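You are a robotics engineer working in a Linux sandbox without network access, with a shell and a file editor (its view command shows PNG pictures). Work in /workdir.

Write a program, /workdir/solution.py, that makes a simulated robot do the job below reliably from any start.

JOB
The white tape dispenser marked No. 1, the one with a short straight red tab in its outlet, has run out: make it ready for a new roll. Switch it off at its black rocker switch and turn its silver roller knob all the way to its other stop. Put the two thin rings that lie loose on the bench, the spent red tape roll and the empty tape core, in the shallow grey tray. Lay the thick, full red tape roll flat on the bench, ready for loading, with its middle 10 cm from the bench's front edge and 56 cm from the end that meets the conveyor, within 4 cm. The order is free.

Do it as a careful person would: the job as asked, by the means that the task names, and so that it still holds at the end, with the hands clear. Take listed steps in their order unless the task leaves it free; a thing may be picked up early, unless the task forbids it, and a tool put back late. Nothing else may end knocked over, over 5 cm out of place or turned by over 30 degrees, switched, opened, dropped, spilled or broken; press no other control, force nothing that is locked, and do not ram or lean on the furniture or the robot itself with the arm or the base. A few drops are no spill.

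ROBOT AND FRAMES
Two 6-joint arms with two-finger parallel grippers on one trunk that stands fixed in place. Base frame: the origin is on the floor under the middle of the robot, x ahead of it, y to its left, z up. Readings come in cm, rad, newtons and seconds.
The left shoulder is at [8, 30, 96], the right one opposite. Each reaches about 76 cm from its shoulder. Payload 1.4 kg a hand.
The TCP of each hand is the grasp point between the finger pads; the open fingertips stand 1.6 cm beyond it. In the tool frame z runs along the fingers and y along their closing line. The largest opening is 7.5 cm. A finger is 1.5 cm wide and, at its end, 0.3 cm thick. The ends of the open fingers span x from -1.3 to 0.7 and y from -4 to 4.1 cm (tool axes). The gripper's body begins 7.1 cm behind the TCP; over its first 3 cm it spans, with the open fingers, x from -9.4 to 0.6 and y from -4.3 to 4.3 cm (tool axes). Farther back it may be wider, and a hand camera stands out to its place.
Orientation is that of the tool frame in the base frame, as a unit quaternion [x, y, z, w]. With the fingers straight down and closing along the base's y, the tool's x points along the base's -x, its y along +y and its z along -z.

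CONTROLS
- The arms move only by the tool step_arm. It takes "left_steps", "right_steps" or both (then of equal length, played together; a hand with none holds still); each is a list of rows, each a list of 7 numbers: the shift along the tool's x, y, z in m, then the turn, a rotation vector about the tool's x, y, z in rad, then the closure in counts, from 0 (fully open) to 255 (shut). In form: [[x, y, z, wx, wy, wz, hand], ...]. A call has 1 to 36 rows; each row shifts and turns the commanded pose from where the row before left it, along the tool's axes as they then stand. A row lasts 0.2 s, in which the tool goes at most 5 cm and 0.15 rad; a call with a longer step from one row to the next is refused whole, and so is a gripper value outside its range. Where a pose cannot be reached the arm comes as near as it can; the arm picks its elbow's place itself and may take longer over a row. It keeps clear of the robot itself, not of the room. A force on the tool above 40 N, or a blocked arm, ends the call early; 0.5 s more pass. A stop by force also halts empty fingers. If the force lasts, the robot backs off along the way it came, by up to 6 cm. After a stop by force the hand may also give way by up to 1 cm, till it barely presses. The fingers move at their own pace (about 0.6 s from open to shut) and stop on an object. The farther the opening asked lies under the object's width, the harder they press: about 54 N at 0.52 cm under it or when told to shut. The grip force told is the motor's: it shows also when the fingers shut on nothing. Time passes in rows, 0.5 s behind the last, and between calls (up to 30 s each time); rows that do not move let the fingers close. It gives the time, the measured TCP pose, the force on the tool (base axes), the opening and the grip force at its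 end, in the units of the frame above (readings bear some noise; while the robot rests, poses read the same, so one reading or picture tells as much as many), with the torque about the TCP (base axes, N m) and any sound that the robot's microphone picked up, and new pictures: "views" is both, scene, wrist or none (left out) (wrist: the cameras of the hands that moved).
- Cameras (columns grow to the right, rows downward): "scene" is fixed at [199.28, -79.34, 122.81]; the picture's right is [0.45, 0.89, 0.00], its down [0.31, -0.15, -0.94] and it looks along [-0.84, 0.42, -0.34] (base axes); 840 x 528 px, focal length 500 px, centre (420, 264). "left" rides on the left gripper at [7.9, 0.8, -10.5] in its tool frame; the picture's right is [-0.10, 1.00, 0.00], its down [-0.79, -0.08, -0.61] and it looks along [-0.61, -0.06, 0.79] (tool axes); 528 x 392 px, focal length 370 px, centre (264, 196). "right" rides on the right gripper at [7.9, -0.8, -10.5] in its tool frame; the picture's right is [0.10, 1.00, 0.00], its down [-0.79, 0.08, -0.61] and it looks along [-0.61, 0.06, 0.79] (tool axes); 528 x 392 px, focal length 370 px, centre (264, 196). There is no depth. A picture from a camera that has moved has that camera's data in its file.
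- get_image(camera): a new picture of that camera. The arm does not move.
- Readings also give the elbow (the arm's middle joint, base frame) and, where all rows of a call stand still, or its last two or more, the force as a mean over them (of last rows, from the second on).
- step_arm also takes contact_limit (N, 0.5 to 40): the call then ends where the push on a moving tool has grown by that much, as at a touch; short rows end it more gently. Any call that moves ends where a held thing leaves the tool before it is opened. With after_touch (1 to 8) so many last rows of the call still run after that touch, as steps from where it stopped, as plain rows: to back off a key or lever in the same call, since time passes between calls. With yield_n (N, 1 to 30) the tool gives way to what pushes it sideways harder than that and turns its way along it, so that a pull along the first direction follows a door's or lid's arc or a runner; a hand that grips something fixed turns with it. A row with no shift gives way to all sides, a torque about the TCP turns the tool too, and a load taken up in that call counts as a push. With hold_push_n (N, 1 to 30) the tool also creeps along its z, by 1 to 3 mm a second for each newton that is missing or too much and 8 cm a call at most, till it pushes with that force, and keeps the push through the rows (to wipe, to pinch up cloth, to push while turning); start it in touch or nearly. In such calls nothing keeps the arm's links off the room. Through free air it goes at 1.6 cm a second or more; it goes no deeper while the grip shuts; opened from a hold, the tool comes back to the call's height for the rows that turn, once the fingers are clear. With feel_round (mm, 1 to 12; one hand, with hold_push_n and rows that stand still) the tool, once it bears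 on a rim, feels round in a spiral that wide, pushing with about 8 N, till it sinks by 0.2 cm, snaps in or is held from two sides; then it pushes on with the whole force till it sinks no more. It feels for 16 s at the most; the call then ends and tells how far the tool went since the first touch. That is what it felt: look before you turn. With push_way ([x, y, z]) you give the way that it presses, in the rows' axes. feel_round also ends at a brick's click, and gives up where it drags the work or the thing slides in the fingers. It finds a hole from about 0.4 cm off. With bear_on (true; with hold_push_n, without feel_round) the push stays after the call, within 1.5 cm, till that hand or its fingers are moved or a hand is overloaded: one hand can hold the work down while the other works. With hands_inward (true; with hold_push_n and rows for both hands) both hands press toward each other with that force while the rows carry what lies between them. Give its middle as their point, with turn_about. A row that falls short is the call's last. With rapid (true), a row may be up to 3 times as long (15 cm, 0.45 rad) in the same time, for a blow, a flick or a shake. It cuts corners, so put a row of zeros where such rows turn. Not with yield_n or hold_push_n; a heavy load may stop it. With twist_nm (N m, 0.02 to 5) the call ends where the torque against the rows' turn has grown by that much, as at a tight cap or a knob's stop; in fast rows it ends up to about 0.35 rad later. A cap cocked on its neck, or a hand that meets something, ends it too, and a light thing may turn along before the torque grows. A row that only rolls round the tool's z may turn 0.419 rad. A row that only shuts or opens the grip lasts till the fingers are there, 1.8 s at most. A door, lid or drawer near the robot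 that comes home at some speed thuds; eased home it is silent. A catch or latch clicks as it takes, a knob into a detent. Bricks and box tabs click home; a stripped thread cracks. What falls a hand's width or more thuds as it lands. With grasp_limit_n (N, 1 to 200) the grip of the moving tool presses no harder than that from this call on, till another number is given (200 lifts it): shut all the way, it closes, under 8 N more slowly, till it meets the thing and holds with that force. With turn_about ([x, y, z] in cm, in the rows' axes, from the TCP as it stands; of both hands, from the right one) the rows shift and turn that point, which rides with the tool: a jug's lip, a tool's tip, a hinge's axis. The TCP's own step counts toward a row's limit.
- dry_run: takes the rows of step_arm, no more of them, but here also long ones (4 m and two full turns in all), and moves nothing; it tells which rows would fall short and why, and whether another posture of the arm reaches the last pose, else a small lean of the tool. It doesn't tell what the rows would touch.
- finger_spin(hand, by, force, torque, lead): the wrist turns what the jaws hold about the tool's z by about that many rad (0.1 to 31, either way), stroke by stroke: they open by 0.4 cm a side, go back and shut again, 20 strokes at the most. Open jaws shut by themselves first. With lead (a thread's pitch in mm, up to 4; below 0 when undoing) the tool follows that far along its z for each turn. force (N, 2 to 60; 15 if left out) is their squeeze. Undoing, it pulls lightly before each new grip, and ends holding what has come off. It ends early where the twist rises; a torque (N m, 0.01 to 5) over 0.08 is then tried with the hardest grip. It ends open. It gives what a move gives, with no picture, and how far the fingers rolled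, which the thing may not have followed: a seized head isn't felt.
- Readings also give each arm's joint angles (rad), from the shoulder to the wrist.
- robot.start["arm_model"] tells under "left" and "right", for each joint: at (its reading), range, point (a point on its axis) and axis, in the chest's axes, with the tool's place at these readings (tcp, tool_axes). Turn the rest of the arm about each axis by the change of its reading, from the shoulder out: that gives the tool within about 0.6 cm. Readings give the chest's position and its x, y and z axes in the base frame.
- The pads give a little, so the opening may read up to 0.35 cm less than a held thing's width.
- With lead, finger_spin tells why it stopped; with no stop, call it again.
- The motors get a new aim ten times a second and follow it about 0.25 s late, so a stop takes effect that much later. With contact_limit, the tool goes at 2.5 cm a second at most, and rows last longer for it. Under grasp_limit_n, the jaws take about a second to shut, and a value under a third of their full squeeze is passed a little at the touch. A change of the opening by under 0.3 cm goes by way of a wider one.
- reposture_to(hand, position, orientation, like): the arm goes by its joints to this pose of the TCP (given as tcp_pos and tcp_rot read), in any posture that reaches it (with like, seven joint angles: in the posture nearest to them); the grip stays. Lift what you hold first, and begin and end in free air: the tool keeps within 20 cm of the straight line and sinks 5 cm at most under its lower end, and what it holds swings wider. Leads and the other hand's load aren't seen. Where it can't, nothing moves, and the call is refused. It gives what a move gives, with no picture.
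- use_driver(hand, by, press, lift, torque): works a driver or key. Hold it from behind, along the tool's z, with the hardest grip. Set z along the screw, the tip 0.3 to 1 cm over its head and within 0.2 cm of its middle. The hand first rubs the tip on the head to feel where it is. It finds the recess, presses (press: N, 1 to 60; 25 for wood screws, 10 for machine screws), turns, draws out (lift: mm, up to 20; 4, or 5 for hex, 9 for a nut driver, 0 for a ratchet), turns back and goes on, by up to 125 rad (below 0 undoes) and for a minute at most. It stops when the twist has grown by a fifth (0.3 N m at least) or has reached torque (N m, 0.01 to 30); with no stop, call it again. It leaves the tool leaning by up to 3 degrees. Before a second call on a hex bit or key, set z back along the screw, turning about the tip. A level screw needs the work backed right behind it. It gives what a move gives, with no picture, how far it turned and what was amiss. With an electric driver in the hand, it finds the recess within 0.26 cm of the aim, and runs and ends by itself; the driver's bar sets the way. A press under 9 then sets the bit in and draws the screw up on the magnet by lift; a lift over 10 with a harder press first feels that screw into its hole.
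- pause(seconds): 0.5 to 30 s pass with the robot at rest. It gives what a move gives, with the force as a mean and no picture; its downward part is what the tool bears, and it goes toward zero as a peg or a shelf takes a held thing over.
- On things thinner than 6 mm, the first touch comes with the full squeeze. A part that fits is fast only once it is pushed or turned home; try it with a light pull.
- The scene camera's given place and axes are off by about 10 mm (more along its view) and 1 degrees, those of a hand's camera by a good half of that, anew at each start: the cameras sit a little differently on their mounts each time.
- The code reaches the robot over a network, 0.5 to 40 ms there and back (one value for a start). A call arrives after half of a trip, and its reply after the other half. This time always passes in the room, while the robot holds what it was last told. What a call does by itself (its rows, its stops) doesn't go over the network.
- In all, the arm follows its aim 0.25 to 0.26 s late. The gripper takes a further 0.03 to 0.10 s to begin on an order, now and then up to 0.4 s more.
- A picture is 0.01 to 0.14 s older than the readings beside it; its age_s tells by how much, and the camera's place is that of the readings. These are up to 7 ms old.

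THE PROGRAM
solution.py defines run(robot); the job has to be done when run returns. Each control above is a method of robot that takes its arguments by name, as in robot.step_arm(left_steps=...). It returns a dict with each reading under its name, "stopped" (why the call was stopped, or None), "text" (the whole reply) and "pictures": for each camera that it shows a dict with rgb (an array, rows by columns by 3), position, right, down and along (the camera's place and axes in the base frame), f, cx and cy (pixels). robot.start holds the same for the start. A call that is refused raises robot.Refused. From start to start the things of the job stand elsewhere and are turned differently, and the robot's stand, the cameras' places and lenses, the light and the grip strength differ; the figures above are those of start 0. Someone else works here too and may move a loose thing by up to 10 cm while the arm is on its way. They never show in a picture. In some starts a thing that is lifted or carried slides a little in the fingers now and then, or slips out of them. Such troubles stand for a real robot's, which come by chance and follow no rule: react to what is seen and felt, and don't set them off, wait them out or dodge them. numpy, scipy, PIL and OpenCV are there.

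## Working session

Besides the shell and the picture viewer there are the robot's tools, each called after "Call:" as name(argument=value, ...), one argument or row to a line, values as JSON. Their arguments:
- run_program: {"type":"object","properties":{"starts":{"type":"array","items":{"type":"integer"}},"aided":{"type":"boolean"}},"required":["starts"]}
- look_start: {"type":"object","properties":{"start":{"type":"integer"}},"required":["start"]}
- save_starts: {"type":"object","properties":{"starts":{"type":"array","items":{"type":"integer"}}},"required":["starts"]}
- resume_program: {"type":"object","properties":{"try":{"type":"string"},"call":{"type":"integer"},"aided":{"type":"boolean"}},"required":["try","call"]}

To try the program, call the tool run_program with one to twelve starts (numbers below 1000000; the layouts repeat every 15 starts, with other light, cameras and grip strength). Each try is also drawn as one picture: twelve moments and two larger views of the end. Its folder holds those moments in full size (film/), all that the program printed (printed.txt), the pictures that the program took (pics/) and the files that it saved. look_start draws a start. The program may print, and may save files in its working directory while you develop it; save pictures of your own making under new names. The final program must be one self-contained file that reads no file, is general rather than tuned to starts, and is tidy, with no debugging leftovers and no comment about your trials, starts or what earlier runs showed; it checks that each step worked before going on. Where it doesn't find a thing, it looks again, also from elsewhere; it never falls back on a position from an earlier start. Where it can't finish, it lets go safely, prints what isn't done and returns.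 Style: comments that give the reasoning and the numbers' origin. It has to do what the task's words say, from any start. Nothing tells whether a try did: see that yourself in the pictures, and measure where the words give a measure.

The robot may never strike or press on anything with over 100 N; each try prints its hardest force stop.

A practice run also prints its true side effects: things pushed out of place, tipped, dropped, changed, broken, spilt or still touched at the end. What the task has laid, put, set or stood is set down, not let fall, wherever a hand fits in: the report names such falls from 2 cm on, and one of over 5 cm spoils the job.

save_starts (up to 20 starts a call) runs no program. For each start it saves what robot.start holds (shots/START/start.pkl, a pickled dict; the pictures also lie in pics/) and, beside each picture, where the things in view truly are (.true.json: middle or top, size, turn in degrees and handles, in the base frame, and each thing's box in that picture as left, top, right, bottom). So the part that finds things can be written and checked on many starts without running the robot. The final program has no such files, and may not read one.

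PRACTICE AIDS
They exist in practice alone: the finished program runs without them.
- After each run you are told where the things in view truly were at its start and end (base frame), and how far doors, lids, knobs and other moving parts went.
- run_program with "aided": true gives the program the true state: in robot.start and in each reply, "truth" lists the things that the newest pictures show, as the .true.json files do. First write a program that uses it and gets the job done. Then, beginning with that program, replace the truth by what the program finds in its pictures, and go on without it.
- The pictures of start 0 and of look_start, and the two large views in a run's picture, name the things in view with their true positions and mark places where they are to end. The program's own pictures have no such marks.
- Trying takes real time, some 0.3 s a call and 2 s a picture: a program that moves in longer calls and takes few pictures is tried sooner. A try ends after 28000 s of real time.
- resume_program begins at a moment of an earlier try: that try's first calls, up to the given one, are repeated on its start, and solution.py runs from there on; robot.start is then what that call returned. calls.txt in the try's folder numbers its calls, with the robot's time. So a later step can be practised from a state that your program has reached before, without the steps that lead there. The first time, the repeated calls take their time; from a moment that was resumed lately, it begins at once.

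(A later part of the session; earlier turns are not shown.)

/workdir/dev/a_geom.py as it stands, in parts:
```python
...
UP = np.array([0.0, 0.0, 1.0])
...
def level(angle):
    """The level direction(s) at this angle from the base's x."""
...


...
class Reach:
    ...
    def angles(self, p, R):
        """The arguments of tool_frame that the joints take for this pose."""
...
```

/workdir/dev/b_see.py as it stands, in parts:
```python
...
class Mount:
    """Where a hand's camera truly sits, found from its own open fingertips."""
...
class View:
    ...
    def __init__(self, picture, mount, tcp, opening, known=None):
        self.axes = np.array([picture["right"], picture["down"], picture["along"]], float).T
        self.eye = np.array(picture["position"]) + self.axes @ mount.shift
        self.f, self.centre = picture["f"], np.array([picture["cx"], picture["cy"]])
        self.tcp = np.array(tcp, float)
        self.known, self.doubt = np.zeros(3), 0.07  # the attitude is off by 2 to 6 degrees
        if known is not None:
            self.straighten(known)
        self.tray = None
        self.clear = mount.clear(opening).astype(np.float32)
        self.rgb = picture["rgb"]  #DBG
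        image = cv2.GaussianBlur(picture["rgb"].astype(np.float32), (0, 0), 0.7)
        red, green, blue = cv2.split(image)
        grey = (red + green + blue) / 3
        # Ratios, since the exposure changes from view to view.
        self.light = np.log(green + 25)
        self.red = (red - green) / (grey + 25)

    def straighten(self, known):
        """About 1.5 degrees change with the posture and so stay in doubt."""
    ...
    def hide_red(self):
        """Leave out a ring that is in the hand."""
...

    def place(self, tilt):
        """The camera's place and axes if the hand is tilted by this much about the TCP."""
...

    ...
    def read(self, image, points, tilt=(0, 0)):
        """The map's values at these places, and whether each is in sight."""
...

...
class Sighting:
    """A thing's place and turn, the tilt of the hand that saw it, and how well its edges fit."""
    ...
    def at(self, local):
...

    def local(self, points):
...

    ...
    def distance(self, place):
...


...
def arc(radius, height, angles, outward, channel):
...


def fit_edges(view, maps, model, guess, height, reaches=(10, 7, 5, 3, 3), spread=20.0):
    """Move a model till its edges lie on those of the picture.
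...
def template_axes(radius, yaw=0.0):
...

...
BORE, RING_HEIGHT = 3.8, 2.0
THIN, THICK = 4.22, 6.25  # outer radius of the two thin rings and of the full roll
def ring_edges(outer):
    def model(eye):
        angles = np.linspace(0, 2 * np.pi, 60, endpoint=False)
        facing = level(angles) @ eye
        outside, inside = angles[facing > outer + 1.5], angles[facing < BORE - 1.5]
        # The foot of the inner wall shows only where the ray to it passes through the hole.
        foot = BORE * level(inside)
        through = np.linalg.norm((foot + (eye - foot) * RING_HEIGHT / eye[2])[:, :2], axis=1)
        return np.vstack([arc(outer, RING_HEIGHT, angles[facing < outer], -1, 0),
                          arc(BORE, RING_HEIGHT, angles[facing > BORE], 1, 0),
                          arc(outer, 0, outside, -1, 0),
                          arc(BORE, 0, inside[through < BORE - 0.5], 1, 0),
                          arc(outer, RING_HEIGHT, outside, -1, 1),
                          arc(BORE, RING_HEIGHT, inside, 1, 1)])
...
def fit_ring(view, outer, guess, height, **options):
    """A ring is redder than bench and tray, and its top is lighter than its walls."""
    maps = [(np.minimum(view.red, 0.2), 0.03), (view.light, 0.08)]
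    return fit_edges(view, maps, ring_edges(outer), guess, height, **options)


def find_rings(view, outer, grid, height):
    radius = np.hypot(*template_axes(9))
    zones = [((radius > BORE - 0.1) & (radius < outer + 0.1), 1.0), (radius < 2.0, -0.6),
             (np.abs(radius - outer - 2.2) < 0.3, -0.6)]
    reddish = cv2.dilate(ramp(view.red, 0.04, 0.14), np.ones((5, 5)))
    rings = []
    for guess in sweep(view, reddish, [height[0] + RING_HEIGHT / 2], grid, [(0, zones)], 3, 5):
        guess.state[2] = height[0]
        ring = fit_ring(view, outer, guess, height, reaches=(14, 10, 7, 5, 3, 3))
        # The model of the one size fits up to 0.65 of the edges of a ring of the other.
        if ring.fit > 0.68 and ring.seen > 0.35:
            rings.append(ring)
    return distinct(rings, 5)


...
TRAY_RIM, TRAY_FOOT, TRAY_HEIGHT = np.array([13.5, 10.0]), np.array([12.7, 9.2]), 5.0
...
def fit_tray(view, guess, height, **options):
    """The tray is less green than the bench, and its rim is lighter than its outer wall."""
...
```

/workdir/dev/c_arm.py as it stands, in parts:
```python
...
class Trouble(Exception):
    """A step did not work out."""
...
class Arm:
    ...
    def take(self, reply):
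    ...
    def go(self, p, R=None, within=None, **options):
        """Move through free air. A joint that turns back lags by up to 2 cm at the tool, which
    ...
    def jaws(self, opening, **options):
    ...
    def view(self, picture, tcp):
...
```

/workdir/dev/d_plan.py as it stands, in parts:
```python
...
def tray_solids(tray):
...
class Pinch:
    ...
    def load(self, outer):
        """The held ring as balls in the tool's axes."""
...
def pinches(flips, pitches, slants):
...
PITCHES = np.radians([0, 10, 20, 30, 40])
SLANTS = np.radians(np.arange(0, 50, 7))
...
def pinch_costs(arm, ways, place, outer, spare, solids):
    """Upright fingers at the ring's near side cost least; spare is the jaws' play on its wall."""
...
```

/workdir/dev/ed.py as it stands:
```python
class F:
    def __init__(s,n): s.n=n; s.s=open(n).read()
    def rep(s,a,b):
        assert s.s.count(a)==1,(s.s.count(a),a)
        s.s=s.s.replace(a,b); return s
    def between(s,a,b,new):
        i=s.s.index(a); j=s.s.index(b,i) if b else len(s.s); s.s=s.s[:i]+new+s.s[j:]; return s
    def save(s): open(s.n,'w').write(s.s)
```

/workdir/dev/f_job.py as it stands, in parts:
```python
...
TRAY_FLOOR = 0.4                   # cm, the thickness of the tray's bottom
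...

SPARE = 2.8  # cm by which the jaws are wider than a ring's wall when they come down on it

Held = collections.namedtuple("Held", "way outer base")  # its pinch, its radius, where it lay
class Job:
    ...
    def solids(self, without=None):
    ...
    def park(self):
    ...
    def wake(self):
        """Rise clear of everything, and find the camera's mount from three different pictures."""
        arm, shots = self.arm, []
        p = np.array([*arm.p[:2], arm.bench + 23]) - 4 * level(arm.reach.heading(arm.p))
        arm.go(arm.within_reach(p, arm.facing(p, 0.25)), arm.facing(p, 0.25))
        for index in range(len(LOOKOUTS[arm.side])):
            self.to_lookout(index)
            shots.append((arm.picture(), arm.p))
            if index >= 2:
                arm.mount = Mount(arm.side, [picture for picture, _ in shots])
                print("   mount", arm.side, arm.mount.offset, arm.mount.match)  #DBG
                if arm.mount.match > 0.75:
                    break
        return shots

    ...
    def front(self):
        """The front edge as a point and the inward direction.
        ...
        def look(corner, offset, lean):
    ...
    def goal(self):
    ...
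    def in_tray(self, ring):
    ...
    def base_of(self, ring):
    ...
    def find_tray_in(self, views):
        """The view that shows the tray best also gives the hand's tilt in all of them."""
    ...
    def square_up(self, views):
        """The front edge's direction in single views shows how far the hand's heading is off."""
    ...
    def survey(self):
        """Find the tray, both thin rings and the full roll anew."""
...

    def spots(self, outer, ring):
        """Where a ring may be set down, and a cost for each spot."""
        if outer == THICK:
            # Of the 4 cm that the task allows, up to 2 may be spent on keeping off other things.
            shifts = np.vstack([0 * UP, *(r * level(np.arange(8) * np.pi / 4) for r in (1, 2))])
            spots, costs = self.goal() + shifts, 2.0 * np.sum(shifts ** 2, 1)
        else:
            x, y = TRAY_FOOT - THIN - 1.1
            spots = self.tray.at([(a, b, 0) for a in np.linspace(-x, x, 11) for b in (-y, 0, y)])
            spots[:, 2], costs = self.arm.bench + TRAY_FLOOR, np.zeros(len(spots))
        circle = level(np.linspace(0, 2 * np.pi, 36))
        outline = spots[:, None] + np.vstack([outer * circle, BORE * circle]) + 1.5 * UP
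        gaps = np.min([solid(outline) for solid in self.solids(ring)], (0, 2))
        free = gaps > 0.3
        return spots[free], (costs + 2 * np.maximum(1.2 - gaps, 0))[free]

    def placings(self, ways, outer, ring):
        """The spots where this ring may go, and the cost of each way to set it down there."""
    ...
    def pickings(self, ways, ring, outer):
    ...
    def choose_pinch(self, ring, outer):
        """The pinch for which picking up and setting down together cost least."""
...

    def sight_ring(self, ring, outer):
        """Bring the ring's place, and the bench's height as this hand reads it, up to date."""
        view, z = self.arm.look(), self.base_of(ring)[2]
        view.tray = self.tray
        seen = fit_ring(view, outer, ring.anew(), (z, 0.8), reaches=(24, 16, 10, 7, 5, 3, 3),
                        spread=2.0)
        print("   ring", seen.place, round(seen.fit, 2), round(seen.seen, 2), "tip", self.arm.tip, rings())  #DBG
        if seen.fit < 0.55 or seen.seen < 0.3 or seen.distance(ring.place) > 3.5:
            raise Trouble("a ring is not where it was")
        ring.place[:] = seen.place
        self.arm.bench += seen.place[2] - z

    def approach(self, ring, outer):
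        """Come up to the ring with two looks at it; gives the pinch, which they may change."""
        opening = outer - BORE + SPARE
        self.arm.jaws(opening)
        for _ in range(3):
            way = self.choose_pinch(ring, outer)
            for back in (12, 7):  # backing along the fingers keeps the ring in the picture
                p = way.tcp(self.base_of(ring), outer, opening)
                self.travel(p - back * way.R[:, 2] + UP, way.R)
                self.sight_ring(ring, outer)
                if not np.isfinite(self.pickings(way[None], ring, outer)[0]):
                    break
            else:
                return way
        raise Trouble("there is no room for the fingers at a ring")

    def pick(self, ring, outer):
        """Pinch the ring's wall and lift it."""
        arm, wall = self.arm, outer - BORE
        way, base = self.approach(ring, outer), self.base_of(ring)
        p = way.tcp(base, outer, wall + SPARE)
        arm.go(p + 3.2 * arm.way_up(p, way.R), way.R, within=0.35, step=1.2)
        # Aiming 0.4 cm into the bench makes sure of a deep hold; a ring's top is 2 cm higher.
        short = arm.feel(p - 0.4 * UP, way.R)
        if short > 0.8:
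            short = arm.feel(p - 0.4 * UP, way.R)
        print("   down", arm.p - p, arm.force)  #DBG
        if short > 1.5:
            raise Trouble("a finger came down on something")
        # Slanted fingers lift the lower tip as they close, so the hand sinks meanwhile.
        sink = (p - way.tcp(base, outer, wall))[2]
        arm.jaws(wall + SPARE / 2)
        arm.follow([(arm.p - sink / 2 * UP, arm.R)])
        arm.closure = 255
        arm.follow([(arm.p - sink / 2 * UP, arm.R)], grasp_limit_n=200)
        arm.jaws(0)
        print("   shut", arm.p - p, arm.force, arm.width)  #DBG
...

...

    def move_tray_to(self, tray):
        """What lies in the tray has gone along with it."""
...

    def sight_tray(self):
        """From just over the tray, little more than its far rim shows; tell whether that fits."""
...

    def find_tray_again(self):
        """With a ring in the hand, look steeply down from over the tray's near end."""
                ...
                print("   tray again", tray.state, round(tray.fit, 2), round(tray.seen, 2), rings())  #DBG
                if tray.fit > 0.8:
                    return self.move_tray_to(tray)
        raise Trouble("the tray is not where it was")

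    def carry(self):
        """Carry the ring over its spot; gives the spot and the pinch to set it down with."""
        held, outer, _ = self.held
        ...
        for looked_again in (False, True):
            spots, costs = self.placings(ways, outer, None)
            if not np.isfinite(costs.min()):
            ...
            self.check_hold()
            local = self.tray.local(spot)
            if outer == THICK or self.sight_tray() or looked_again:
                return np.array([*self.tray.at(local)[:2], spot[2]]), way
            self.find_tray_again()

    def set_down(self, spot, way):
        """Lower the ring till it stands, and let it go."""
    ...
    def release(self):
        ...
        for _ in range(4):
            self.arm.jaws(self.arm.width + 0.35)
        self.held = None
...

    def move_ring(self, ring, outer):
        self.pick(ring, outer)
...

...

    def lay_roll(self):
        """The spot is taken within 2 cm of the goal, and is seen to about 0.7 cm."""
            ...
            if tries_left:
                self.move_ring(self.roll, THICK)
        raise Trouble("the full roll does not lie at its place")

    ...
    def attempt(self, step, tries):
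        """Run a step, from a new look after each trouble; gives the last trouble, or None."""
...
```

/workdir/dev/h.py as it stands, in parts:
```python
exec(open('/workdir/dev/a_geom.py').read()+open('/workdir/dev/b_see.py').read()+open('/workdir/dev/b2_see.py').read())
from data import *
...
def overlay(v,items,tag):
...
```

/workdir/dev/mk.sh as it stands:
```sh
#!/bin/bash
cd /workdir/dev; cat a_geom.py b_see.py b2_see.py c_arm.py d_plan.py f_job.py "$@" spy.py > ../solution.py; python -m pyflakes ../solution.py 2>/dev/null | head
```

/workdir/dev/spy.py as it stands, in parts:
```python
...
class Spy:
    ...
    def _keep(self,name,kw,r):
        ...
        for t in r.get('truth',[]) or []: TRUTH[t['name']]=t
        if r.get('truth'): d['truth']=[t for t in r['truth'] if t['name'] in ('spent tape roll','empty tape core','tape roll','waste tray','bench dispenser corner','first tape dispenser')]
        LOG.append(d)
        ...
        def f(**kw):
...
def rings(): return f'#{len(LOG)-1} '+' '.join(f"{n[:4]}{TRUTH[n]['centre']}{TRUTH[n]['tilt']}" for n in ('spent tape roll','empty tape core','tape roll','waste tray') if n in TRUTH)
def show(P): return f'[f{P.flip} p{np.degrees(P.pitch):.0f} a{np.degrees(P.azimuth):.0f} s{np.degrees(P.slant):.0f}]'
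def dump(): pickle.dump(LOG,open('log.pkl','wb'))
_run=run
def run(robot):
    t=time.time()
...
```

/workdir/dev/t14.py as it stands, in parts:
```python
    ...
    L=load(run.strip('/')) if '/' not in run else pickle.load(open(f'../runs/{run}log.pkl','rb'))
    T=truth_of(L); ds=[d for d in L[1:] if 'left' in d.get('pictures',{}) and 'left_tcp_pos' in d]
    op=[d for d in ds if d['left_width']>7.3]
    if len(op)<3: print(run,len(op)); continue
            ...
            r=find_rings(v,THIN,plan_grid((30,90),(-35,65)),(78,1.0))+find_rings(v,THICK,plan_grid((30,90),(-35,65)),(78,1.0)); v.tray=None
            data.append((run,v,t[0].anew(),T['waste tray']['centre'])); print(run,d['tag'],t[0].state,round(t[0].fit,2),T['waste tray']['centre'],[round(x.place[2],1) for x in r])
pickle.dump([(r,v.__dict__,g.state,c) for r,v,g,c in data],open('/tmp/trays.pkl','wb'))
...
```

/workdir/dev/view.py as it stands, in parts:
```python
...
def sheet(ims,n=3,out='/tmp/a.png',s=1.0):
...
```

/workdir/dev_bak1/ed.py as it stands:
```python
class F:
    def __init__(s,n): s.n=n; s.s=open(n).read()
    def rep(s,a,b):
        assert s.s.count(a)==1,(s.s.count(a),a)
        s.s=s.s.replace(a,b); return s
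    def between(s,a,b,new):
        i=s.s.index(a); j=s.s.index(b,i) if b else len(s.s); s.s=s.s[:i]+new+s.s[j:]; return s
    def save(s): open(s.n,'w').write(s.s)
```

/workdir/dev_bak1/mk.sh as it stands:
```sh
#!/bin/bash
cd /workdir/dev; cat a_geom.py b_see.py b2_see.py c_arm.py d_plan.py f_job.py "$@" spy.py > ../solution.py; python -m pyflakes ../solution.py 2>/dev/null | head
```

View /tmp/a.png

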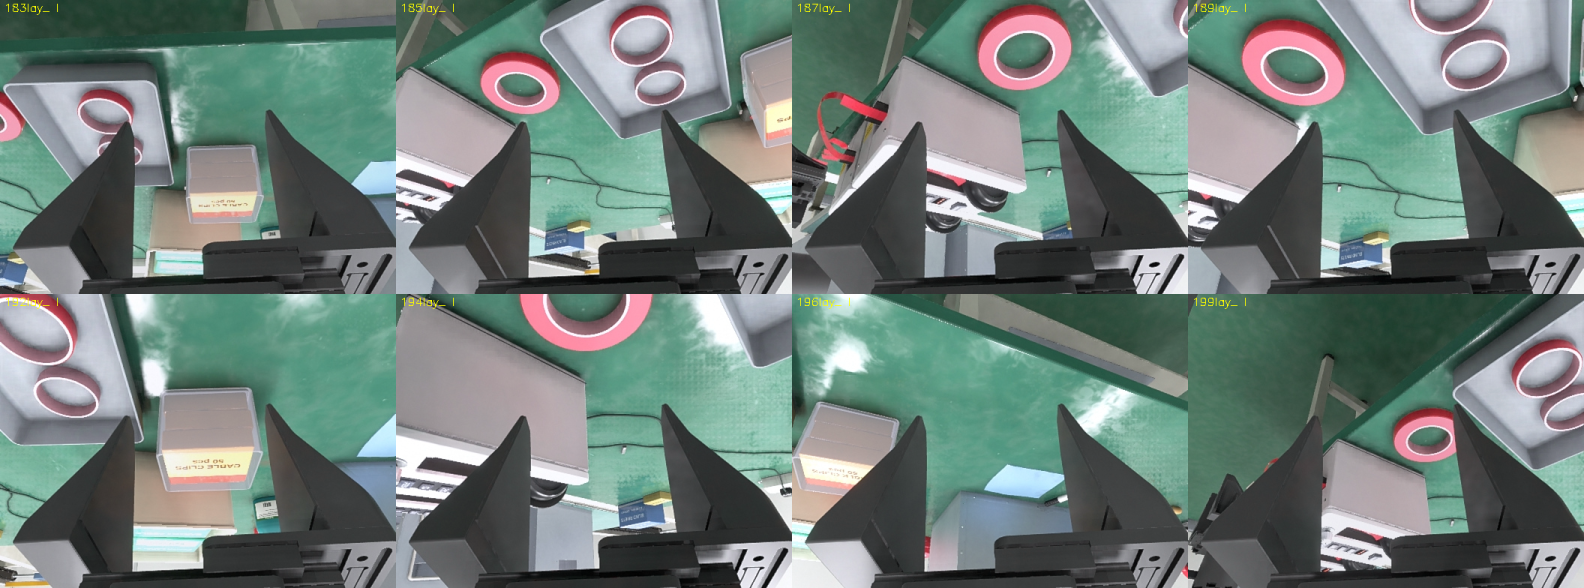

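```bash
cd /workdir/dev; cat > hh.py <<'E'
from h import *
from view import load
import collections
exec(open('/workdir/dev/c_arm.py').read()+open('/workdir/dev/d_plan.py').read()+open('/workdir/dev/f_job.py').read())
def rings(): return ''
def show(P): return f'[f{P.flip} p{np.degrees(P.pitch):.0f} a{np.degrees(P.azimuth):.0f} s{np.degrees(P.slant):.0f}]'
np.set_printoptions(legacy='1.25')
def robot(s):
    class Rb:
        start=pickle.load(open(f'/workdir/shots/{s%15}/start.pkl','rb')); Refused=KeyError
    return Rb
def replay(run):
    """job with the left arm calibrated from the run's first three views; list of (d, view, truth)"""
    import io,contextlib
    L=load(run); s=int(run.split('start')[1]); J=Job(robot(s)); A=J.arm=J.left
    T={}; out=[]
    ds=[]
    for d in L:
        for t in d.get('truth',[]): T[t['name']]=t
        if 'left' in d['pictures'] and d['call']!='start': ds.append((d,dict(T)))
    A.mount=Mount('left',[d['pictures']['left'] for d,_ in ds[:3]])
    def V(d): A.take(d); return A.view(d['pictures']['left'],A.p)
    b=T['bench dispenser corner']['top']; J.front_points=[np.array([b[0]-54,y,78.]) for y in (-23,-52,-54)]; J.inward=level(0.)
    vs=[V(d) for d,_ in ds[:3]]
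    with contextlib.redirect_stdout(io.StringIO()): J.find_tray_in(vs); J.square_up(vs)
    return J,V,ds
def tr(T,n,z=78): return Sighting([*T[n]['centre'][:2],z,np.radians(T[n]['yaw']+90) if n=='waste tray' else 0,0,0])
E
cat > t15.py <<'E'
from hh import *
ims=[]
for run,tags in (('011_start18',(24,28)),('011_start29',(24,62,66)),('011_start23',(27,)),('011_start25',(27,31))):
    J,V,ds=replay(run)
    for d,T in ds:
        if d['tag'] in [f'{t}clea' for t in tags]:
            v=V(d).hide_red(); g=tr(T,'waste tray',78.3)
            s=fit_tray(v,g,(78.3,.5),reaches=(24,16,10,7,5,3,3),spread=1.2); print(run,d['tag'],s.state,round(s.fit,2),round(s.seen,2))
            ims.append(overlay(v,[(s,tray_edges)],d['tag']))
sheet(ims,4,s=.75)
E
python t15.py
```

```text
011_start18 24clea [60.13  9.65 77.99 -0.01  0.   -0.01] 0.0 0.0
011_start18 28clea [60.   9.  78.3  0.   0.   0. ] 0.0 0.0
011_start29 24clea [58.6  16.26 78.27 -0.   -0.   -0.  ] 0.8 0.14
011_start29 62clea [58.6  16.1  78.3  -0.02  0.    0.  ] 0.0 0.0
011_start29 66clea [58.71 15.72 78.28  0.01 -0.01  0.01] 0.59 0.25
011_start23 27clea [72.9  18.6  78.3   3.18  0.    0.  ] 0.0 0.0
011_start25 27clea [70.    9.21 78.27  0.02 -0.   -0.  ] 0.68 0.2
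011_start25 31clea [70.    9.01 78.3   0.02 -0.   -0.  ] 0.71 0.19
```

View /tmp/a.png

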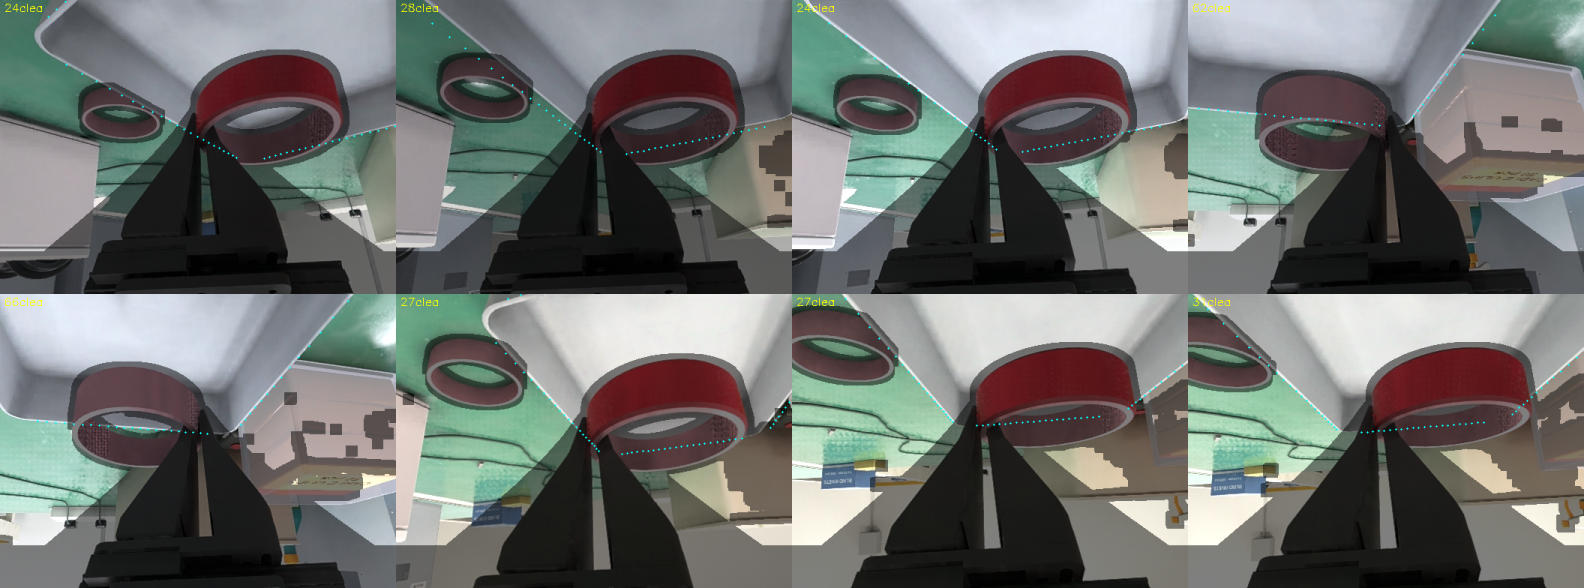

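```bash
cd /workdir/dev; cat > t16.py <<'E'
from hh import *
import sys
OLD=(ring_edges,fit_ring)
def ring_edges2(outer):
    def model(eye):
        e=OLD[0](outer)(eye); e[(e[:,2]>1)&(e[:,9]==0),9]=2
        return e
    return model
def mk(w,cap=0.2):
    def fit(view, outer, guess, height, **options):
        red=np.minimum(view.red,cap); im=cv2.GaussianBlur(view.rgb.astype(np.float32),(0,0),.7)
        maps=[(red,0.03),(view.light,0.08),(red+w*np.log(im[...,0]+25),0.03)]
        return fit_edges(view,maps,ring_edges2(outer),guess,height,**options)
    return fit
F={'old':OLD[1],'w.2':mk(.2),'w.4':mk(.4),'w.7':mk(.7)}
res=collections.defaultdict(list)
for run in ('010_start10','011_start18','011_start29','011_start23','011_start25'):
    J,V,ds=replay(run); seenp=set()
    for d,T in ds:
        if d['left_width']<2.9: continue
        key=(tuple(np.round(np.array(d['left_tcp_pos'])/3)),str([T[n]['centre'] for n in ('spent tape roll','empty tape core','tape roll')]))
        if key in seenp: continue
        seenp.add(key); v=V(d); J.tray=v.tray=tr(T,'waste tray')
        for n,o in (('spent tape roll',THIN),('empty tape core',THIN),('tape roll',THICK)):
            g=tr(T,n,T[n]['centre'][2]-1+.2); rs={k:f(v,o,g,(g.place[2],.5),reaches=(14,10,7,5,3,3)) for k,f in F.items()}
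            if max(r.seen for r in rs.values())>.5:
                kind=(n[:5],'tray' if J.in_tray(g) else 'close' if d['left_width']<7 else 'far')
                res[kind].append([[r.fit,r.distance(g.place),r.place[2]-g.place[2]] for r in rs.values()])
for k,a in sorted(res.items()):
    a=np.array(a); print(k,len(a),'fit mean',a[...,0].mean(0),'p10',np.percentile(a[...,0],10,0),'err',np.median(a[...,1],0),'z',np.median(a[...,2],0))
E
python t16.py
cat > t17.py <<'E'
from hh import *
def counts(view,tray):
    x, y = template_axes(16)
    beyond = np.maximum(np.abs(x) - TRAY_RIM[0], np.abs(y) - TRAY_RIM[1])
    out=[]
    for z,lim in ((-.7,-1.3),(.7,1.3)):
        red, free = view.read(view.red, tray.at(np.stack([x, y, TRAY_HEIGHT +z+ 0 * x], -1)))
        out.append(int((free&(red<-.16)&(beyond<lim)).sum()))
    return out
for run,tags in (('010_start10',(37,77)),('011_start18',(24,28,61)),('011_start29',(24,29,62,66)),('011_start23',(27,31,68)),('011_start25',(27,31))):
    J,V,ds=replay(run)
    for d,T in ds:
        if d['tag'] in [f'{t}{x}' for t in tags for x in ('','clea')]:
            v=V(d); g=tr(T,'waste tray',78.3); o=[]
            for sh in ((0,0),(0,1),(0,-1),(0,3),(0,-3),(5,0),(-5,0),(4,4),(4,-4),(-4,4),(-4,-4)):
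                o.append(counts(v,Sighting(g.state-[*sh,0,0,0,0])))
            print(run[4:],d['tag'][:2],o)
E
python t17.py
```

```text
('empty', 'close') 15 fit mean [0.94 0.96 0.98 0.99] p10 [0.9  0.92 0.96 0.98] err [0.53 0.54 0.52 0.5 ] z [0.19 0.12 0.07 0.05]
('empty', 'far') 24 fit mean [0.95 0.96 0.98 0.99] p10 [0.91 0.93 0.96 0.98] err [0.84 0.85 0.88 0.86] z [-0.    0.06  0.08  0.07]
('empty', 'tray') 26 fit mean [0.73 0.91 0.95 0.96] p10 [0.63 0.83 0.91 0.91] err [0.92 0.56 0.54 0.5 ] z [-0.64 -0.53 -0.49 -0.49]
('spent', 'close') 10 fit mean [0.89 0.91 0.92 0.94] p10 [0.87 0.87 0.88 0.9 ] err [0.37 0.42 0.44 0.45] z [0.61 0.56 0.54 0.52]
('spent', 'far') 10 fit mean [0.92 0.96 0.97 0.98] p10 [0.89 0.92 0.94 0.96] err [0.72 0.76 0.86 0.87] z [0.48 0.57 0.6  0.59]
('spent', 'tray') 40 fit mean [0.78 0.86 0.91 0.95] p10 [0.54 0.61 0.6  0.86] err [0.53 0.5  0.56 0.65] z [-0.02  0.1   0.15  0.19]
('tape ', 'close') 10 fit mean [0.78 0.78 0.79 0.78] p10 [0.71 0.72 0.72 0.67] err [0.72 0.45 0.41 0.4 ] z [-0.   -0.03 -0.04  0.03]
('tape ', 'far') 35 fit mean [0.9  0.94 0.97 0.98] p10 [0.85 0.89 0.94 0.96] err [0.55 0.54 0.55 0.63] z [0.42 0.53 0.64 0.64]
start10 37 [[0, 199], [0, 267], [0, 135], [75, 400], [0, 2], [0, 176], [0, 199], [90, 437], [0, 0], [167, 502], [0, 0]]
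start10 77 [[0, 172], [0, 254], [0, 92], [3, 373], [0, 20], [9, 167], [0, 121], [108, 400], [0, 14], [64, 402], [0, 0]]
start18 24 [[0, 249], [0, 278], [0, 213], [60, 355], [0, 148], [11, 120], [78, 382], [134, 289], [0, 20], [99, 483], [49, 291]]
start18 28 [[0, 129], [0, 176], [0, 86], [97, 265], [0, 0], [0, 129], [0, 144], [150, 319], [0, 0], [106, 318], [0, 24]]
start18 61 [[0, 393], [0, 436], [0, 344], [89, 471], [0, 231], [0, 229], [151, 501], [151, 356], [0, 15], [256, 512], [76, 298]]
start29 24 [[0, 103], [0, 147], [0, 58], [78, 246], [0, 0], [0, 114], [0, 124], [138, 298], [0, 0], [91, 294], [0, 16]]
start29 29 [[0, 117], [0, 165], [0, 65], [73, 264], [0, 0], [0, 116], [0, 102], [132, 318], [0, 0], [106, 306], [0, 0]]
start29 62 [[0, 110], [0, 97], [0, 124], [0, 83], [23, 147], [0, 27], [73, 241], [0, 0], [39, 71], [37, 190], [55, 220]]
start29 66 [[0, 123], [0, 105], [0, 134], [0, 82], [30, 130], [0, 36], [62, 256], [0, 0], [50, 69], [48, 185], [71, 166]]
start23 27 [[0, 91], [0, 144], [0, 43], [47, 258], [0, 1], [0, 81], [0, 70], [119, 307], [0, 0], [96, 262], [0, 0]]
start23 31 [[0, 77], [0, 127], [0, 32], [36, 233], [3, 2], [3, 90], [0, 70], [109, 290], [3, 1], [84, 250], [0, 3]]
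start23 68 [[0, 272], [0, 295], [0, 233], [25, 341], [0, 131], [81, 232], [68, 266], [95, 251], [47, 129], [193, 393], [14, 79]]
start25 27 [[0, 139], [0, 216], [0, 65], [95, 364], [0, 0], [0, 127], [0, 131], [120, 374], [0, 0], [184, 471], [0, 0]]
start25 31 [[0, 143], [0, 222], [0, 68], [62, 369], [0, 0], [0, 123], [0, 140], [89, 371], [0, 0], [150, 480], [0, 0]]
```

```bash
cd /workdir/dev; python - <<'E'
from ed import F
f=F('b_see.py')
f.rep('''        self.red = (red - green) / (grey + 25)
''','''        self.red = (red - green) / (grey + 25)
        self.red_light = np.log(red + 25)
''')
f.rep("arc(outer, RING_HEIGHT, angles[facing < outer], -1, 0)","arc(outer, RING_HEIGHT, angles[facing < outer], -1, 2)")
f.rep("arc(BORE, RING_HEIGHT, angles[facing > BORE], 1, 0)","arc(BORE, RING_HEIGHT, angles[facing > BORE], 1, 2)")
f.rep('''    """A ring is redder than bench and tray, and its top is lighter than its walls."""
    maps = [(np.minimum(view.red, 0.2), 0.03), (view.light, 0.08)]
''','''    """A ring's walls are redder than bench and tray. Its top is lighter than its walls, and
    redder or (where it burns out to white) lighter than what lies behind it."""
    red = np.minimum(view.red, 0.2)
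    maps = [(red, 0.03), (view.light, 0.08), (red + 0.5 * view.red_light, 0.03)]
''')
f.s+='''

def tray_shows_at(view, tray):
    """From just over the tray only a stretch of its rim shows: green outside it, none inside."""
    x, y = template_axes(16)
    beyond = np.maximum(np.abs(x) - TRAY_RIM[0], np.abs(y) - TRAY_RIM[1])

    def green_cells(margin):
        red, free = view.read(view.red, tray.at(np.dstack([x, y, 0 * x + TRAY_HEIGHT + margin / 2])))
        return np.sum(free & (red < -0.16) & (beyond < margin))
    print("   tray cells", green_cells(-1.3), green_cells(1.3))  #DBG
    return green_cells(-1.3) < 5 and green_cells(1.3) > 25
'''
f.save()
f=F('f_job.py')
f.between("    def move_tray_to(self, tray):","    def find_tray_again","")
f.rep('''                if tray.fit > 0.8:
                    return self.move_tray_to(tray)
''','''                if tray.fit > 0.8:
                    for ring in filter(self.in_tray, self.rings):  # these have gone along with it
                        ring.place[:2] = tray.at(self.tray.local(ring.place))[:2]
                    self.tray = tray
                    return
''')
f.rep('''            local = self.tray.local(spot)
            if outer == THICK or self.sight_tray() or looked_again:
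                return np.array([*self.tray.at(local)[:2], spot[2]]), way
''','''            if outer == THICK or looked_again or tray_shows_at(self.arm.look(), self.tray):
                return spot, way
''')
f.save()
s=open('spy.py').read()
s=s.replace("_run=run\n","""import builtins
DBG=open('dbg.txt','w')
def print(*a):
    builtins.print(*a,file=DBG,flush=True)
    if str(a[0]).startswith(('Not done','calls')): builtins.print(*a)
_run=run
""")
open('spy.py','w').write(s)
E
cat > st4.py <<'E'
from hh import *
import sys,io,contextlib
def truth(s):
    th={}
    for c in ['scene','right','left']:
        for t in json.load(open(f'/workdir/shots/{s}/pics/000_{c}.true.json'))['things']: th.setdefault(t['name'],t)
    return th
def setup(s,dz=0.75,shift=(0,0)):
    J=Job(robot(s)); J.arm=J.left; J.left.bench=78+dz; T=truth(s); b=T['bench dispenser corner']['top']
    J.dispensers=[Sighting([b[0]-51.8,b[1]-19.1,93.4,np.radians(8),0,0])]
    J.front_points=[np.array([b[0]-54,y,78.]) for y in (-23,-52,30)]; J.inward=level(0.); J.end_point=np.array([b[0]-54,b[1]-53,78.])
    J.tray=tr(T,'waste tray'); J.rings=[tr(T,'spent tape roll'),tr(T,'empty tape core')]; J.roll=tr(T,'tape roll')
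    for x in J.rings+[J.roll,J.tray]: x.place[:2]+=shift
    return J
def sim(J,ring,outer):
    with contextlib.redirect_stdout(io.StringIO()):
        W=pinches([-1,1],PITCHES,SLANTS); pk=J.pickings(W,ring,outer)
        try: w=J.choose_pinch(ring,outer)
        except Trouble as e: return f'FAIL pick alone {pk.min():.1f} {show(W[pk.argmin()])} {e}'
        c=J.pickings(w[None],ring,outer)[0]
        W=pinches([w.flip],[w.pitch],SLANTS); sp,cs=J.placings(W,outer,ring); i,j=np.unravel_index(cs.argmin(),cs.shape)
    ring.place[:2]=sp[i][:2]
    return f'{c:.1f}{show(w)}->{sp[i][:2]} {cs.min():.1f}{show(W[j])}'
if __name__=='__main__':
  for s,dz,sh in [(10,.75,(0,0)),(10,.75,(.5,0)),(10,0,(.5,-.5)),(10,1.2,(1,-1)),(8,.75,(.5,0)),(8,1.2,(1,-1)),(0,.75,(.5,0))]:
    J=setup(s,dz,sh); print(s,dz,sh,*[sim(J,r,o) for r,o in ((J.rings[0],THIN),(J.rings[1],THIN),(J.roll,THICK))],sep='\n   ')
E
time python st4.py | paste - - - - - - | sed 's/\t */ /g'
```

```text
10 0.75 (0, 0) 1.1[f-1 p40 a200 s14]->[64.1  12.88] 6.0[f-1 p40 a270 s0] 12.1[f-1 p40 a190 s42]->[74.43  9.  ] 8.3[f-1 p40 a190 s28] 0.2[f-1 p40 a270 s0]->[63. -9.] 4.4[f-1 p40 a200 s21]
10 0.75 (0.5, 0) 1.2[f-1 p40 a200 s14]->[64.6  12.88] 6.5[f-1 p40 a270 s0] 14.6[f-1 p20 a170 s49]->[70.5   5.12] 6.7[f-1 p20 a170 s28] 0.2[f-1 p40 a270 s0]->[64. -9.] 3.4[f-1 p40 a200 s21]
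10 0 (0.5, -0.5) 1.3[f-1 p40 a190 s14]->[64.6  12.38] 6.6[f-1 p40 a270 s0] 14.8[f-1 p20 a170 s49]->[69.02  4.62] 8.8[f-1 p20 a160 s28] 0.2[f-1 p40 a270 s0]->[64. -9.] 3.3[f-1 p40 a200 s21]
10 1.2 (1, -1) 2.1[f-1 p40 a190 s14]->[63.62 11.88] 7.6[f-1 p40 a270 s0] 14.8[f-1 p30 a180 s49]->[78.38 11.88] 13.2[f-1 p30 a190 s42] 0.2[f-1 p40 a270 s0]->[64. -9.] 3.7[f-1 p40 a200 s21]
8 0.75 (0.5, 0) 0.0[f-1 p30 a220 s0]->[74.74 22.53] 8.9[f-1 p30 a190 s28] 7.5[f-1 p40 a180 s28]->[66.02 18.34] 2.5[f-1 p40 a280 s0] 0.2[f-1 p40 a230 s0]->[64.  1.] 0.6[f-1 p40 a220 s0]
8 1.2 (1, -1) 0.2[f1 p40 a110 s0]->[76.99 13.83] 13.8[f1 p40 a160 s42] 8.3[f-1 p40 a180 s28]->[69.34 21.32] 0.9[f-1 p40 a260 s0] 0.2[f-1 p40 a230 s0]->[64.  0.] 2.7[f-1 p40 a210 s7]
0 0.75 (0.5, 0) 0.4[f-1 p30 a200 s7]->[59.6  9. ] 2.3[f-1 p30 a250 s0] 6.5[f-1 p30 a180 s35]->[72.88 12.88] 5.2[f-1 p30 a190 s28] 0.2[f-1 p40 a240 s0]->[59. -9.] 0.3[f-1 p40 a210 s7]
real	0m12.426s
user	0m12.538s
sys	0m0.068s
```

```bash
cd /workdir/dev; python - <<'E'
from ed import F
f=F('f_job.py')
f.between("    def spots(self, outer, ring):","    def sight_ring",'''    # A target gives the spots where a ring may be set down, and a cost for each.

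    def tray_target(self):
        x, y = TRAY_FOOT - THIN - 1.1  # 1.1 cm off the walls
        spots = self.tray.at([(a, b, 0) for a in np.linspace(-x, x, 11) for b in (-y, 0, y)])
        spots[:, 2] = self.arm.bench + TRAY_FLOOR
        if any(map(self.in_tray, self.rings)):
            return spots, np.zeros(len(spots))
        # The first ring has to leave a good spot for the second.
        ease = [pinch_costs(self.arm, WAYS, spot, THIN, PLAY, tray_solids(self.tray)).min()
                for spot in spots]
        apart = np.linalg.norm(spots[:, None] - spots, axis=-1) > 2 * THIN + 0.9
        costs = np.minimum(np.where(apart, ease, np.inf).min(1), 20)
        return spots, costs - costs.min()

    def goal_target(self):
        """Of the 4 cm that the task allows, up to 2 may be spent on keeping off other things."""
        shifts = np.vstack([0 * UP, *(r * level(np.arange(8) * np.pi / 4) for r in (1, 2))])
        return self.goal() + shifts, 2.0 * np.sum(shifts ** 2, 1)

    def nearer_target(self, ring, outer):
        """Spots on the bench before the ring, which cost what it takes to pick it up there."""
        point, inward = self.front()
        spots = np.array([self.base_of(ring) - nearer * inward + aside * np.cross(UP, inward)
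                          for nearer in (4, 6, 8, 10, 12, 15) for aside in (-3, -1.5, 0, 1.5, 3)])
        spots = spots[(spots - point) @ inward > outer + 2]
        costs = [pinch_costs(self.left, WAYS, spot, outer, SPARE, self.solids(ring)).min()
                 for spot in spots]
        return lambda: (spots * [1, 1, 0] + self.arm.bench * UP, np.array(costs))

    def placings(self, ways, outer, target, ring=None):
        """The target's spots, and the cost of each way to set the ring down at each."""
        solids, (spots, costs) = self.solids(ring), target()
        circle = level(np.linspace(0, 2 * np.pi, 36))
        outline = np.vstack([outer * circle, BORE * circle]) + 1.5 * UP
        table = np.full((len(spots), len(ways.flip)), np.inf)
        for row, spot, cost in zip(table, spots, costs):
            gap = min(solid(spot + outline).min() for solid in solids)
            if gap > 0.3:
                row[:] = (pinch_costs(self.arm, ways, spot, outer, PLAY, solids) + cost
                          + 2 * max(1.2 - gap, 0))
        return spots, table

    def pickings(self, ways, ring, outer):
        return pinch_costs(self.arm, ways, self.base_of(ring), outer, SPARE, self.solids(ring))

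    def best_pinch(self, ring, outer, target):
        """The pinch for which picking up and setting down together cost least, and that cost."""
        kinds = 2 * len(PITCHES)
        picking = self.pickings(WAYS, ring, outer).reshape(kinds, -1)
        placing = self.placings(WAYS, outer, target, ring)[1].min(0, initial=np.inf)
        costs = picking + placing.reshape(kinds, -1).min(1, keepdims=True)
        print("   pinch", self.arm.side, round(picking.ravel()[costs.argmin()], 1), round(costs.min(), 1), show(WAYS[costs.argmin()]))  #DBG
        return WAYS[costs.argmin()], costs.min()

''')
f.rep("def approach(self, ring, outer):","def approach(self, ring, outer, target):")
f.rep('''            way = self.choose_pinch(ring, outer)
''','''            way, cost = self.best_pinch(ring, outer, target)
            if not np.isfinite(cost):
                break
''')
f.rep('''raise Trouble("there is no room for the fingers at a ring")''','''raise Trouble("there is no way to take hold of a ring and set it down")''')
f.rep("def pick(self, ring, outer):","def pick(self, ring, outer, target):")
f.rep("self.approach(ring, outer), self","self.approach(ring, outer, target), self")
f.rep("def carry(self):","def carry(self, target):")
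f.rep("self.placings(ways, outer, None)","self.placings(ways, outer, target)")
f.rep("if outer == THICK or looked_again or tray_shows_at(self.arm.look(), self.tray):\n","if (target != self.tray_target or looked_again\n                    or tray_shows_at(self.arm.look(), self.tray)):\n")
f.between("    def move_ring(self, ring, outer):","    def lay_roll",'''    def shift(self, ring, outer, target):
        self.pick(ring, outer, target)
        self.set_down(*self.carry(target))

    def move_ring(self, ring, outer, target):
        """The left hand reaches tray and goal. A ring that it gets at only with its fingers
        slanted by over 35 degrees (cost 9) is first brought nearer, by whichever hand does so
        more easily."""
        if self.pickings(WAYS, ring, outer).min() > 9:
            nearer, costs = self.nearer_target(ring, outer), {}
            for self.arm in (self.right, self.left):
                if self.arm.mount is not None:
                    costs[self.arm] = self.best_pinch(ring, outer, nearer)[1]
            if min(costs, key=costs.get) is self.right and np.isfinite(costs[self.right]):
                self.park()
                self.arm = self.right
                self.attempt(lambda: self.shift(ring, outer, nearer), 1)
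                self.attempt(self.park, 2)
                self.arm = self.left
                return self.survey()
            if not np.isfinite(self.best_pinch(ring, outer, target)[1]):
                target = nearer
        self.shift(ring, outer, target)
        self.survey()

    def clear_rings(self):
        """Put the thin rings in the tray, the nearer first; each time a new look tells the rest."""
        self.survey()
        for _ in range(5):
            loose = [ring for ring in self.rings if not self.in_tray(ring)]
            if loose:
                nearest = min(loose, key=lambda ring: ring.distance([*self.arm.reach.foot, 0]))
                self.move_ring(nearest, THIN, self.tray_target)
        if sum(map(self.in_tray, self.rings)) < 2:
            raise Trouble("not both thin rings are to be seen in the tray")

''')
f.rep("self.move_ring(self.roll, THICK)","self.move_ring(self.roll, THICK, self.goal_target)")
f.rep('''SPARE = 2.8  # cm by which the jaws are wider than a ring's wall when they come down on it
''','''# By this much (cm) the jaws are wider than a ring's wall as they come down on it and let it go.
SPARE, PLAY = 2.8, 1.4
WAYS = pinches([-1, 1], PITCHES, SLANTS)
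''')
f.rep("self.arm.jaws(self.arm.width + 0.35)","self.arm.jaws(self.arm.width + PLAY / 4)")
f.save()
F('b_see.py').rep("up to 0.65 of the edges","up to 0.7 of the edges").rep("ring.fit > 0.68 and","ring.fit > 0.75 and").save()
s=open('st4.py').read()
i=s.index('def sim'); s=s[:i]+'''def sim(J,ring,outer,target):
    with contextlib.redirect_stdout(io.StringIO()):
        w,tot=J.best_pinch(ring,outer,target)
        if not np.isfinite(tot): return f'FAIL {J.pickings(WAYS,ring,outer).min():.1f}'
        c=J.pickings(w[None],ring,outer)[0]
        W=pinches([w.flip],[w.pitch],SLANTS); sp,cs=J.placings(W,outer,target,ring); i,j=np.unravel_index(cs.argmin(),cs.shape)
    return f'{c:.1f}{show(w)}->{sp[i][:2]} {cs.min():.1f}{show(W[j])}',sp[i]
if __name__=='__main__':
  for s in (10,8):
    J=setup(s,.5); r=sim(J,J.rings[0],THIN,J.tray_target); print(s,r[0]); J.rings[0].place[:2]=r[1][:2]; c=J.rings[1]; p0=c.place.copy()
    for sh in [(0,0),(1,0),(0,-3),(3,0),(3,-3),(3,2),(6,0),(6,-3),(9,0)]:
        c.place[:2]=p0[:2]+sh; J.arm=J.left; o=[sim(J,c,THIN,J.tray_target)]; n=J.nearer_target(c,THIN); J.arm=J.right; o.append(sim(J,c,THIN,n))
        print('  ',sh,*[x if isinstance(x,str) else x[0] for x in o],sep=' | ')
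'''
open('st4.py','w').write(s)
E
time python st4.py
```

```text
10 1.1[f-1 p40 a200 s14]->[68.52 12.88] 2.0[f-1 p40 a210 s7]
   | (0, 0) | 14.4[f-1 p20 a170 s49]->[72.95  5.12] 10.2[f-1 p20 a170 s35] | 4.5[f1 p40 a140 s14]->[60.4 -8.1] 1.0[f1 p40 a140 s0]
   | (1, 0) | 15.0[f-1 p20 a170 s49]->[72.95  5.12] 10.2[f-1 p20 a170 s35] | 6.8[f-1 p10 a180 s35]->[61.4 -6.6] 2.2[f-1 p10 a190 s14]
   | (0, -3) | 13.4[f-1 p20 a160 s49]->[72.95  5.12] 10.2[f-1 p20 a170 s35] | 3.9[f1 p40 a130 s21]->[60.4 -8.1] 1.0[f1 p40 a140 s0]
   | (3, 0) | FAIL inf | 10.5[f-1 p30 a190 s42]->[61.4 -6.6] 0.8[f-1 p30 a270 s0]
   | (3, -3) | FAIL inf | 8.7[f1 p40 a130 s35]->[61.4 -8.1] 1.5[f1 p40 a130 s0]
   | (3, 2) | FAIL inf | 7.7[f-1 p10 a190 s35]->[61.4 -7.6] 2.5[f-1 p10 a190 s14]
   | (6, 0) | FAIL inf | 11.4[f-1 p0 a170 s42]->[61.4 -6.6] 2.3[f-1 p0 a180 s7]
   | (6, -3) | FAIL inf | 15.3[f-1 p10 a170 s49]->[61.4 -8.1] 2.5[f-1 p10 a190 s14]
   | (9, 0) | FAIL inf | FAIL inf
8 0.2[f1 p40 a110 s0]->[67.14 14.52] 2.6[f1 p40 a80 s0]
   | (0, 0) | 6.7[f-1 p20 a170 s35]->[74.24 22.53] 5.5[f-1 p20 a180 s28] | 14.7[f-1 p40 a210 s49]->[62.   2.5] 0.4[f-1 p40 a280 s0]
   | (1, 0) | 7.0[f-1 p20 a170 s35]->[74.24 22.53] 5.5[f-1 p20 a180 s28] | 13.7[f-1 p20 a190 s42]->[61.   2.5] 3.2[f-1 p20 a200 s21]
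   | (0, -3) | 7.8[f-1 p30 a170 s35]->[72.76 22.48] 4.1[f-1 p30 a190 s21] | FAIL inf
   | (3, 0) | 10.0[f-1 p30 a180 s42]->[72.76 22.48] 4.1[f-1 p30 a190 s21] | 15.3[f-1 p10 a180 s49]->[61.   2.5] 3.7[f-1 p10 a190 s21]
   | (3, -3) | 11.0[f-1 p30 a170 s42]->[72.76 22.48] 4.1[f-1 p30 a190 s21] | FAIL inf
   | (3, 2) | 10.4[f-1 p20 a180 s42]->[74.24 22.53] 5.5[f-1 p20 a180 s28] | 14.0[f-1 p10 a190 s49]->[61.   1.5] 4.2[f-1 p10 a190 s21]
   | (6, 0) | 14.3[f-1 p30 a180 s49]->[72.76 22.48] 4.1[f-1 p30 a190 s21] | FAIL inf
   | (6, -3) | 15.2[f-1 p30 a170 s49]->[72.76 22.48] 4.1[f-1 p30 a190 s21] | FAIL inf
   | (9, 0) | FAIL inf | FAIL inf
real	0m29.314s
user	0m29.231s
sys	0m0.160s
```

```bash
cd /workdir/dev; ./mk.sh
cat > res.py <<'E'
import sys,glob,re,os
for d in sorted(glob.glob(f'/workdir/runs/{sys.argv[1]}*')):
    t=open(d+'/dbg.txt').read().splitlines(); print('#',os.path.basename(d),t[-1])
    for l in t:
        if re.search(sys.argv[2] if len(sys.argv)>2 else 'TROUBLE|Not done|stop|room|again',l): print('  ',l.strip()[:int(sys.argv[3]) if len(sys.argv)>3 else 190])
E
```

```text
(no output)
```

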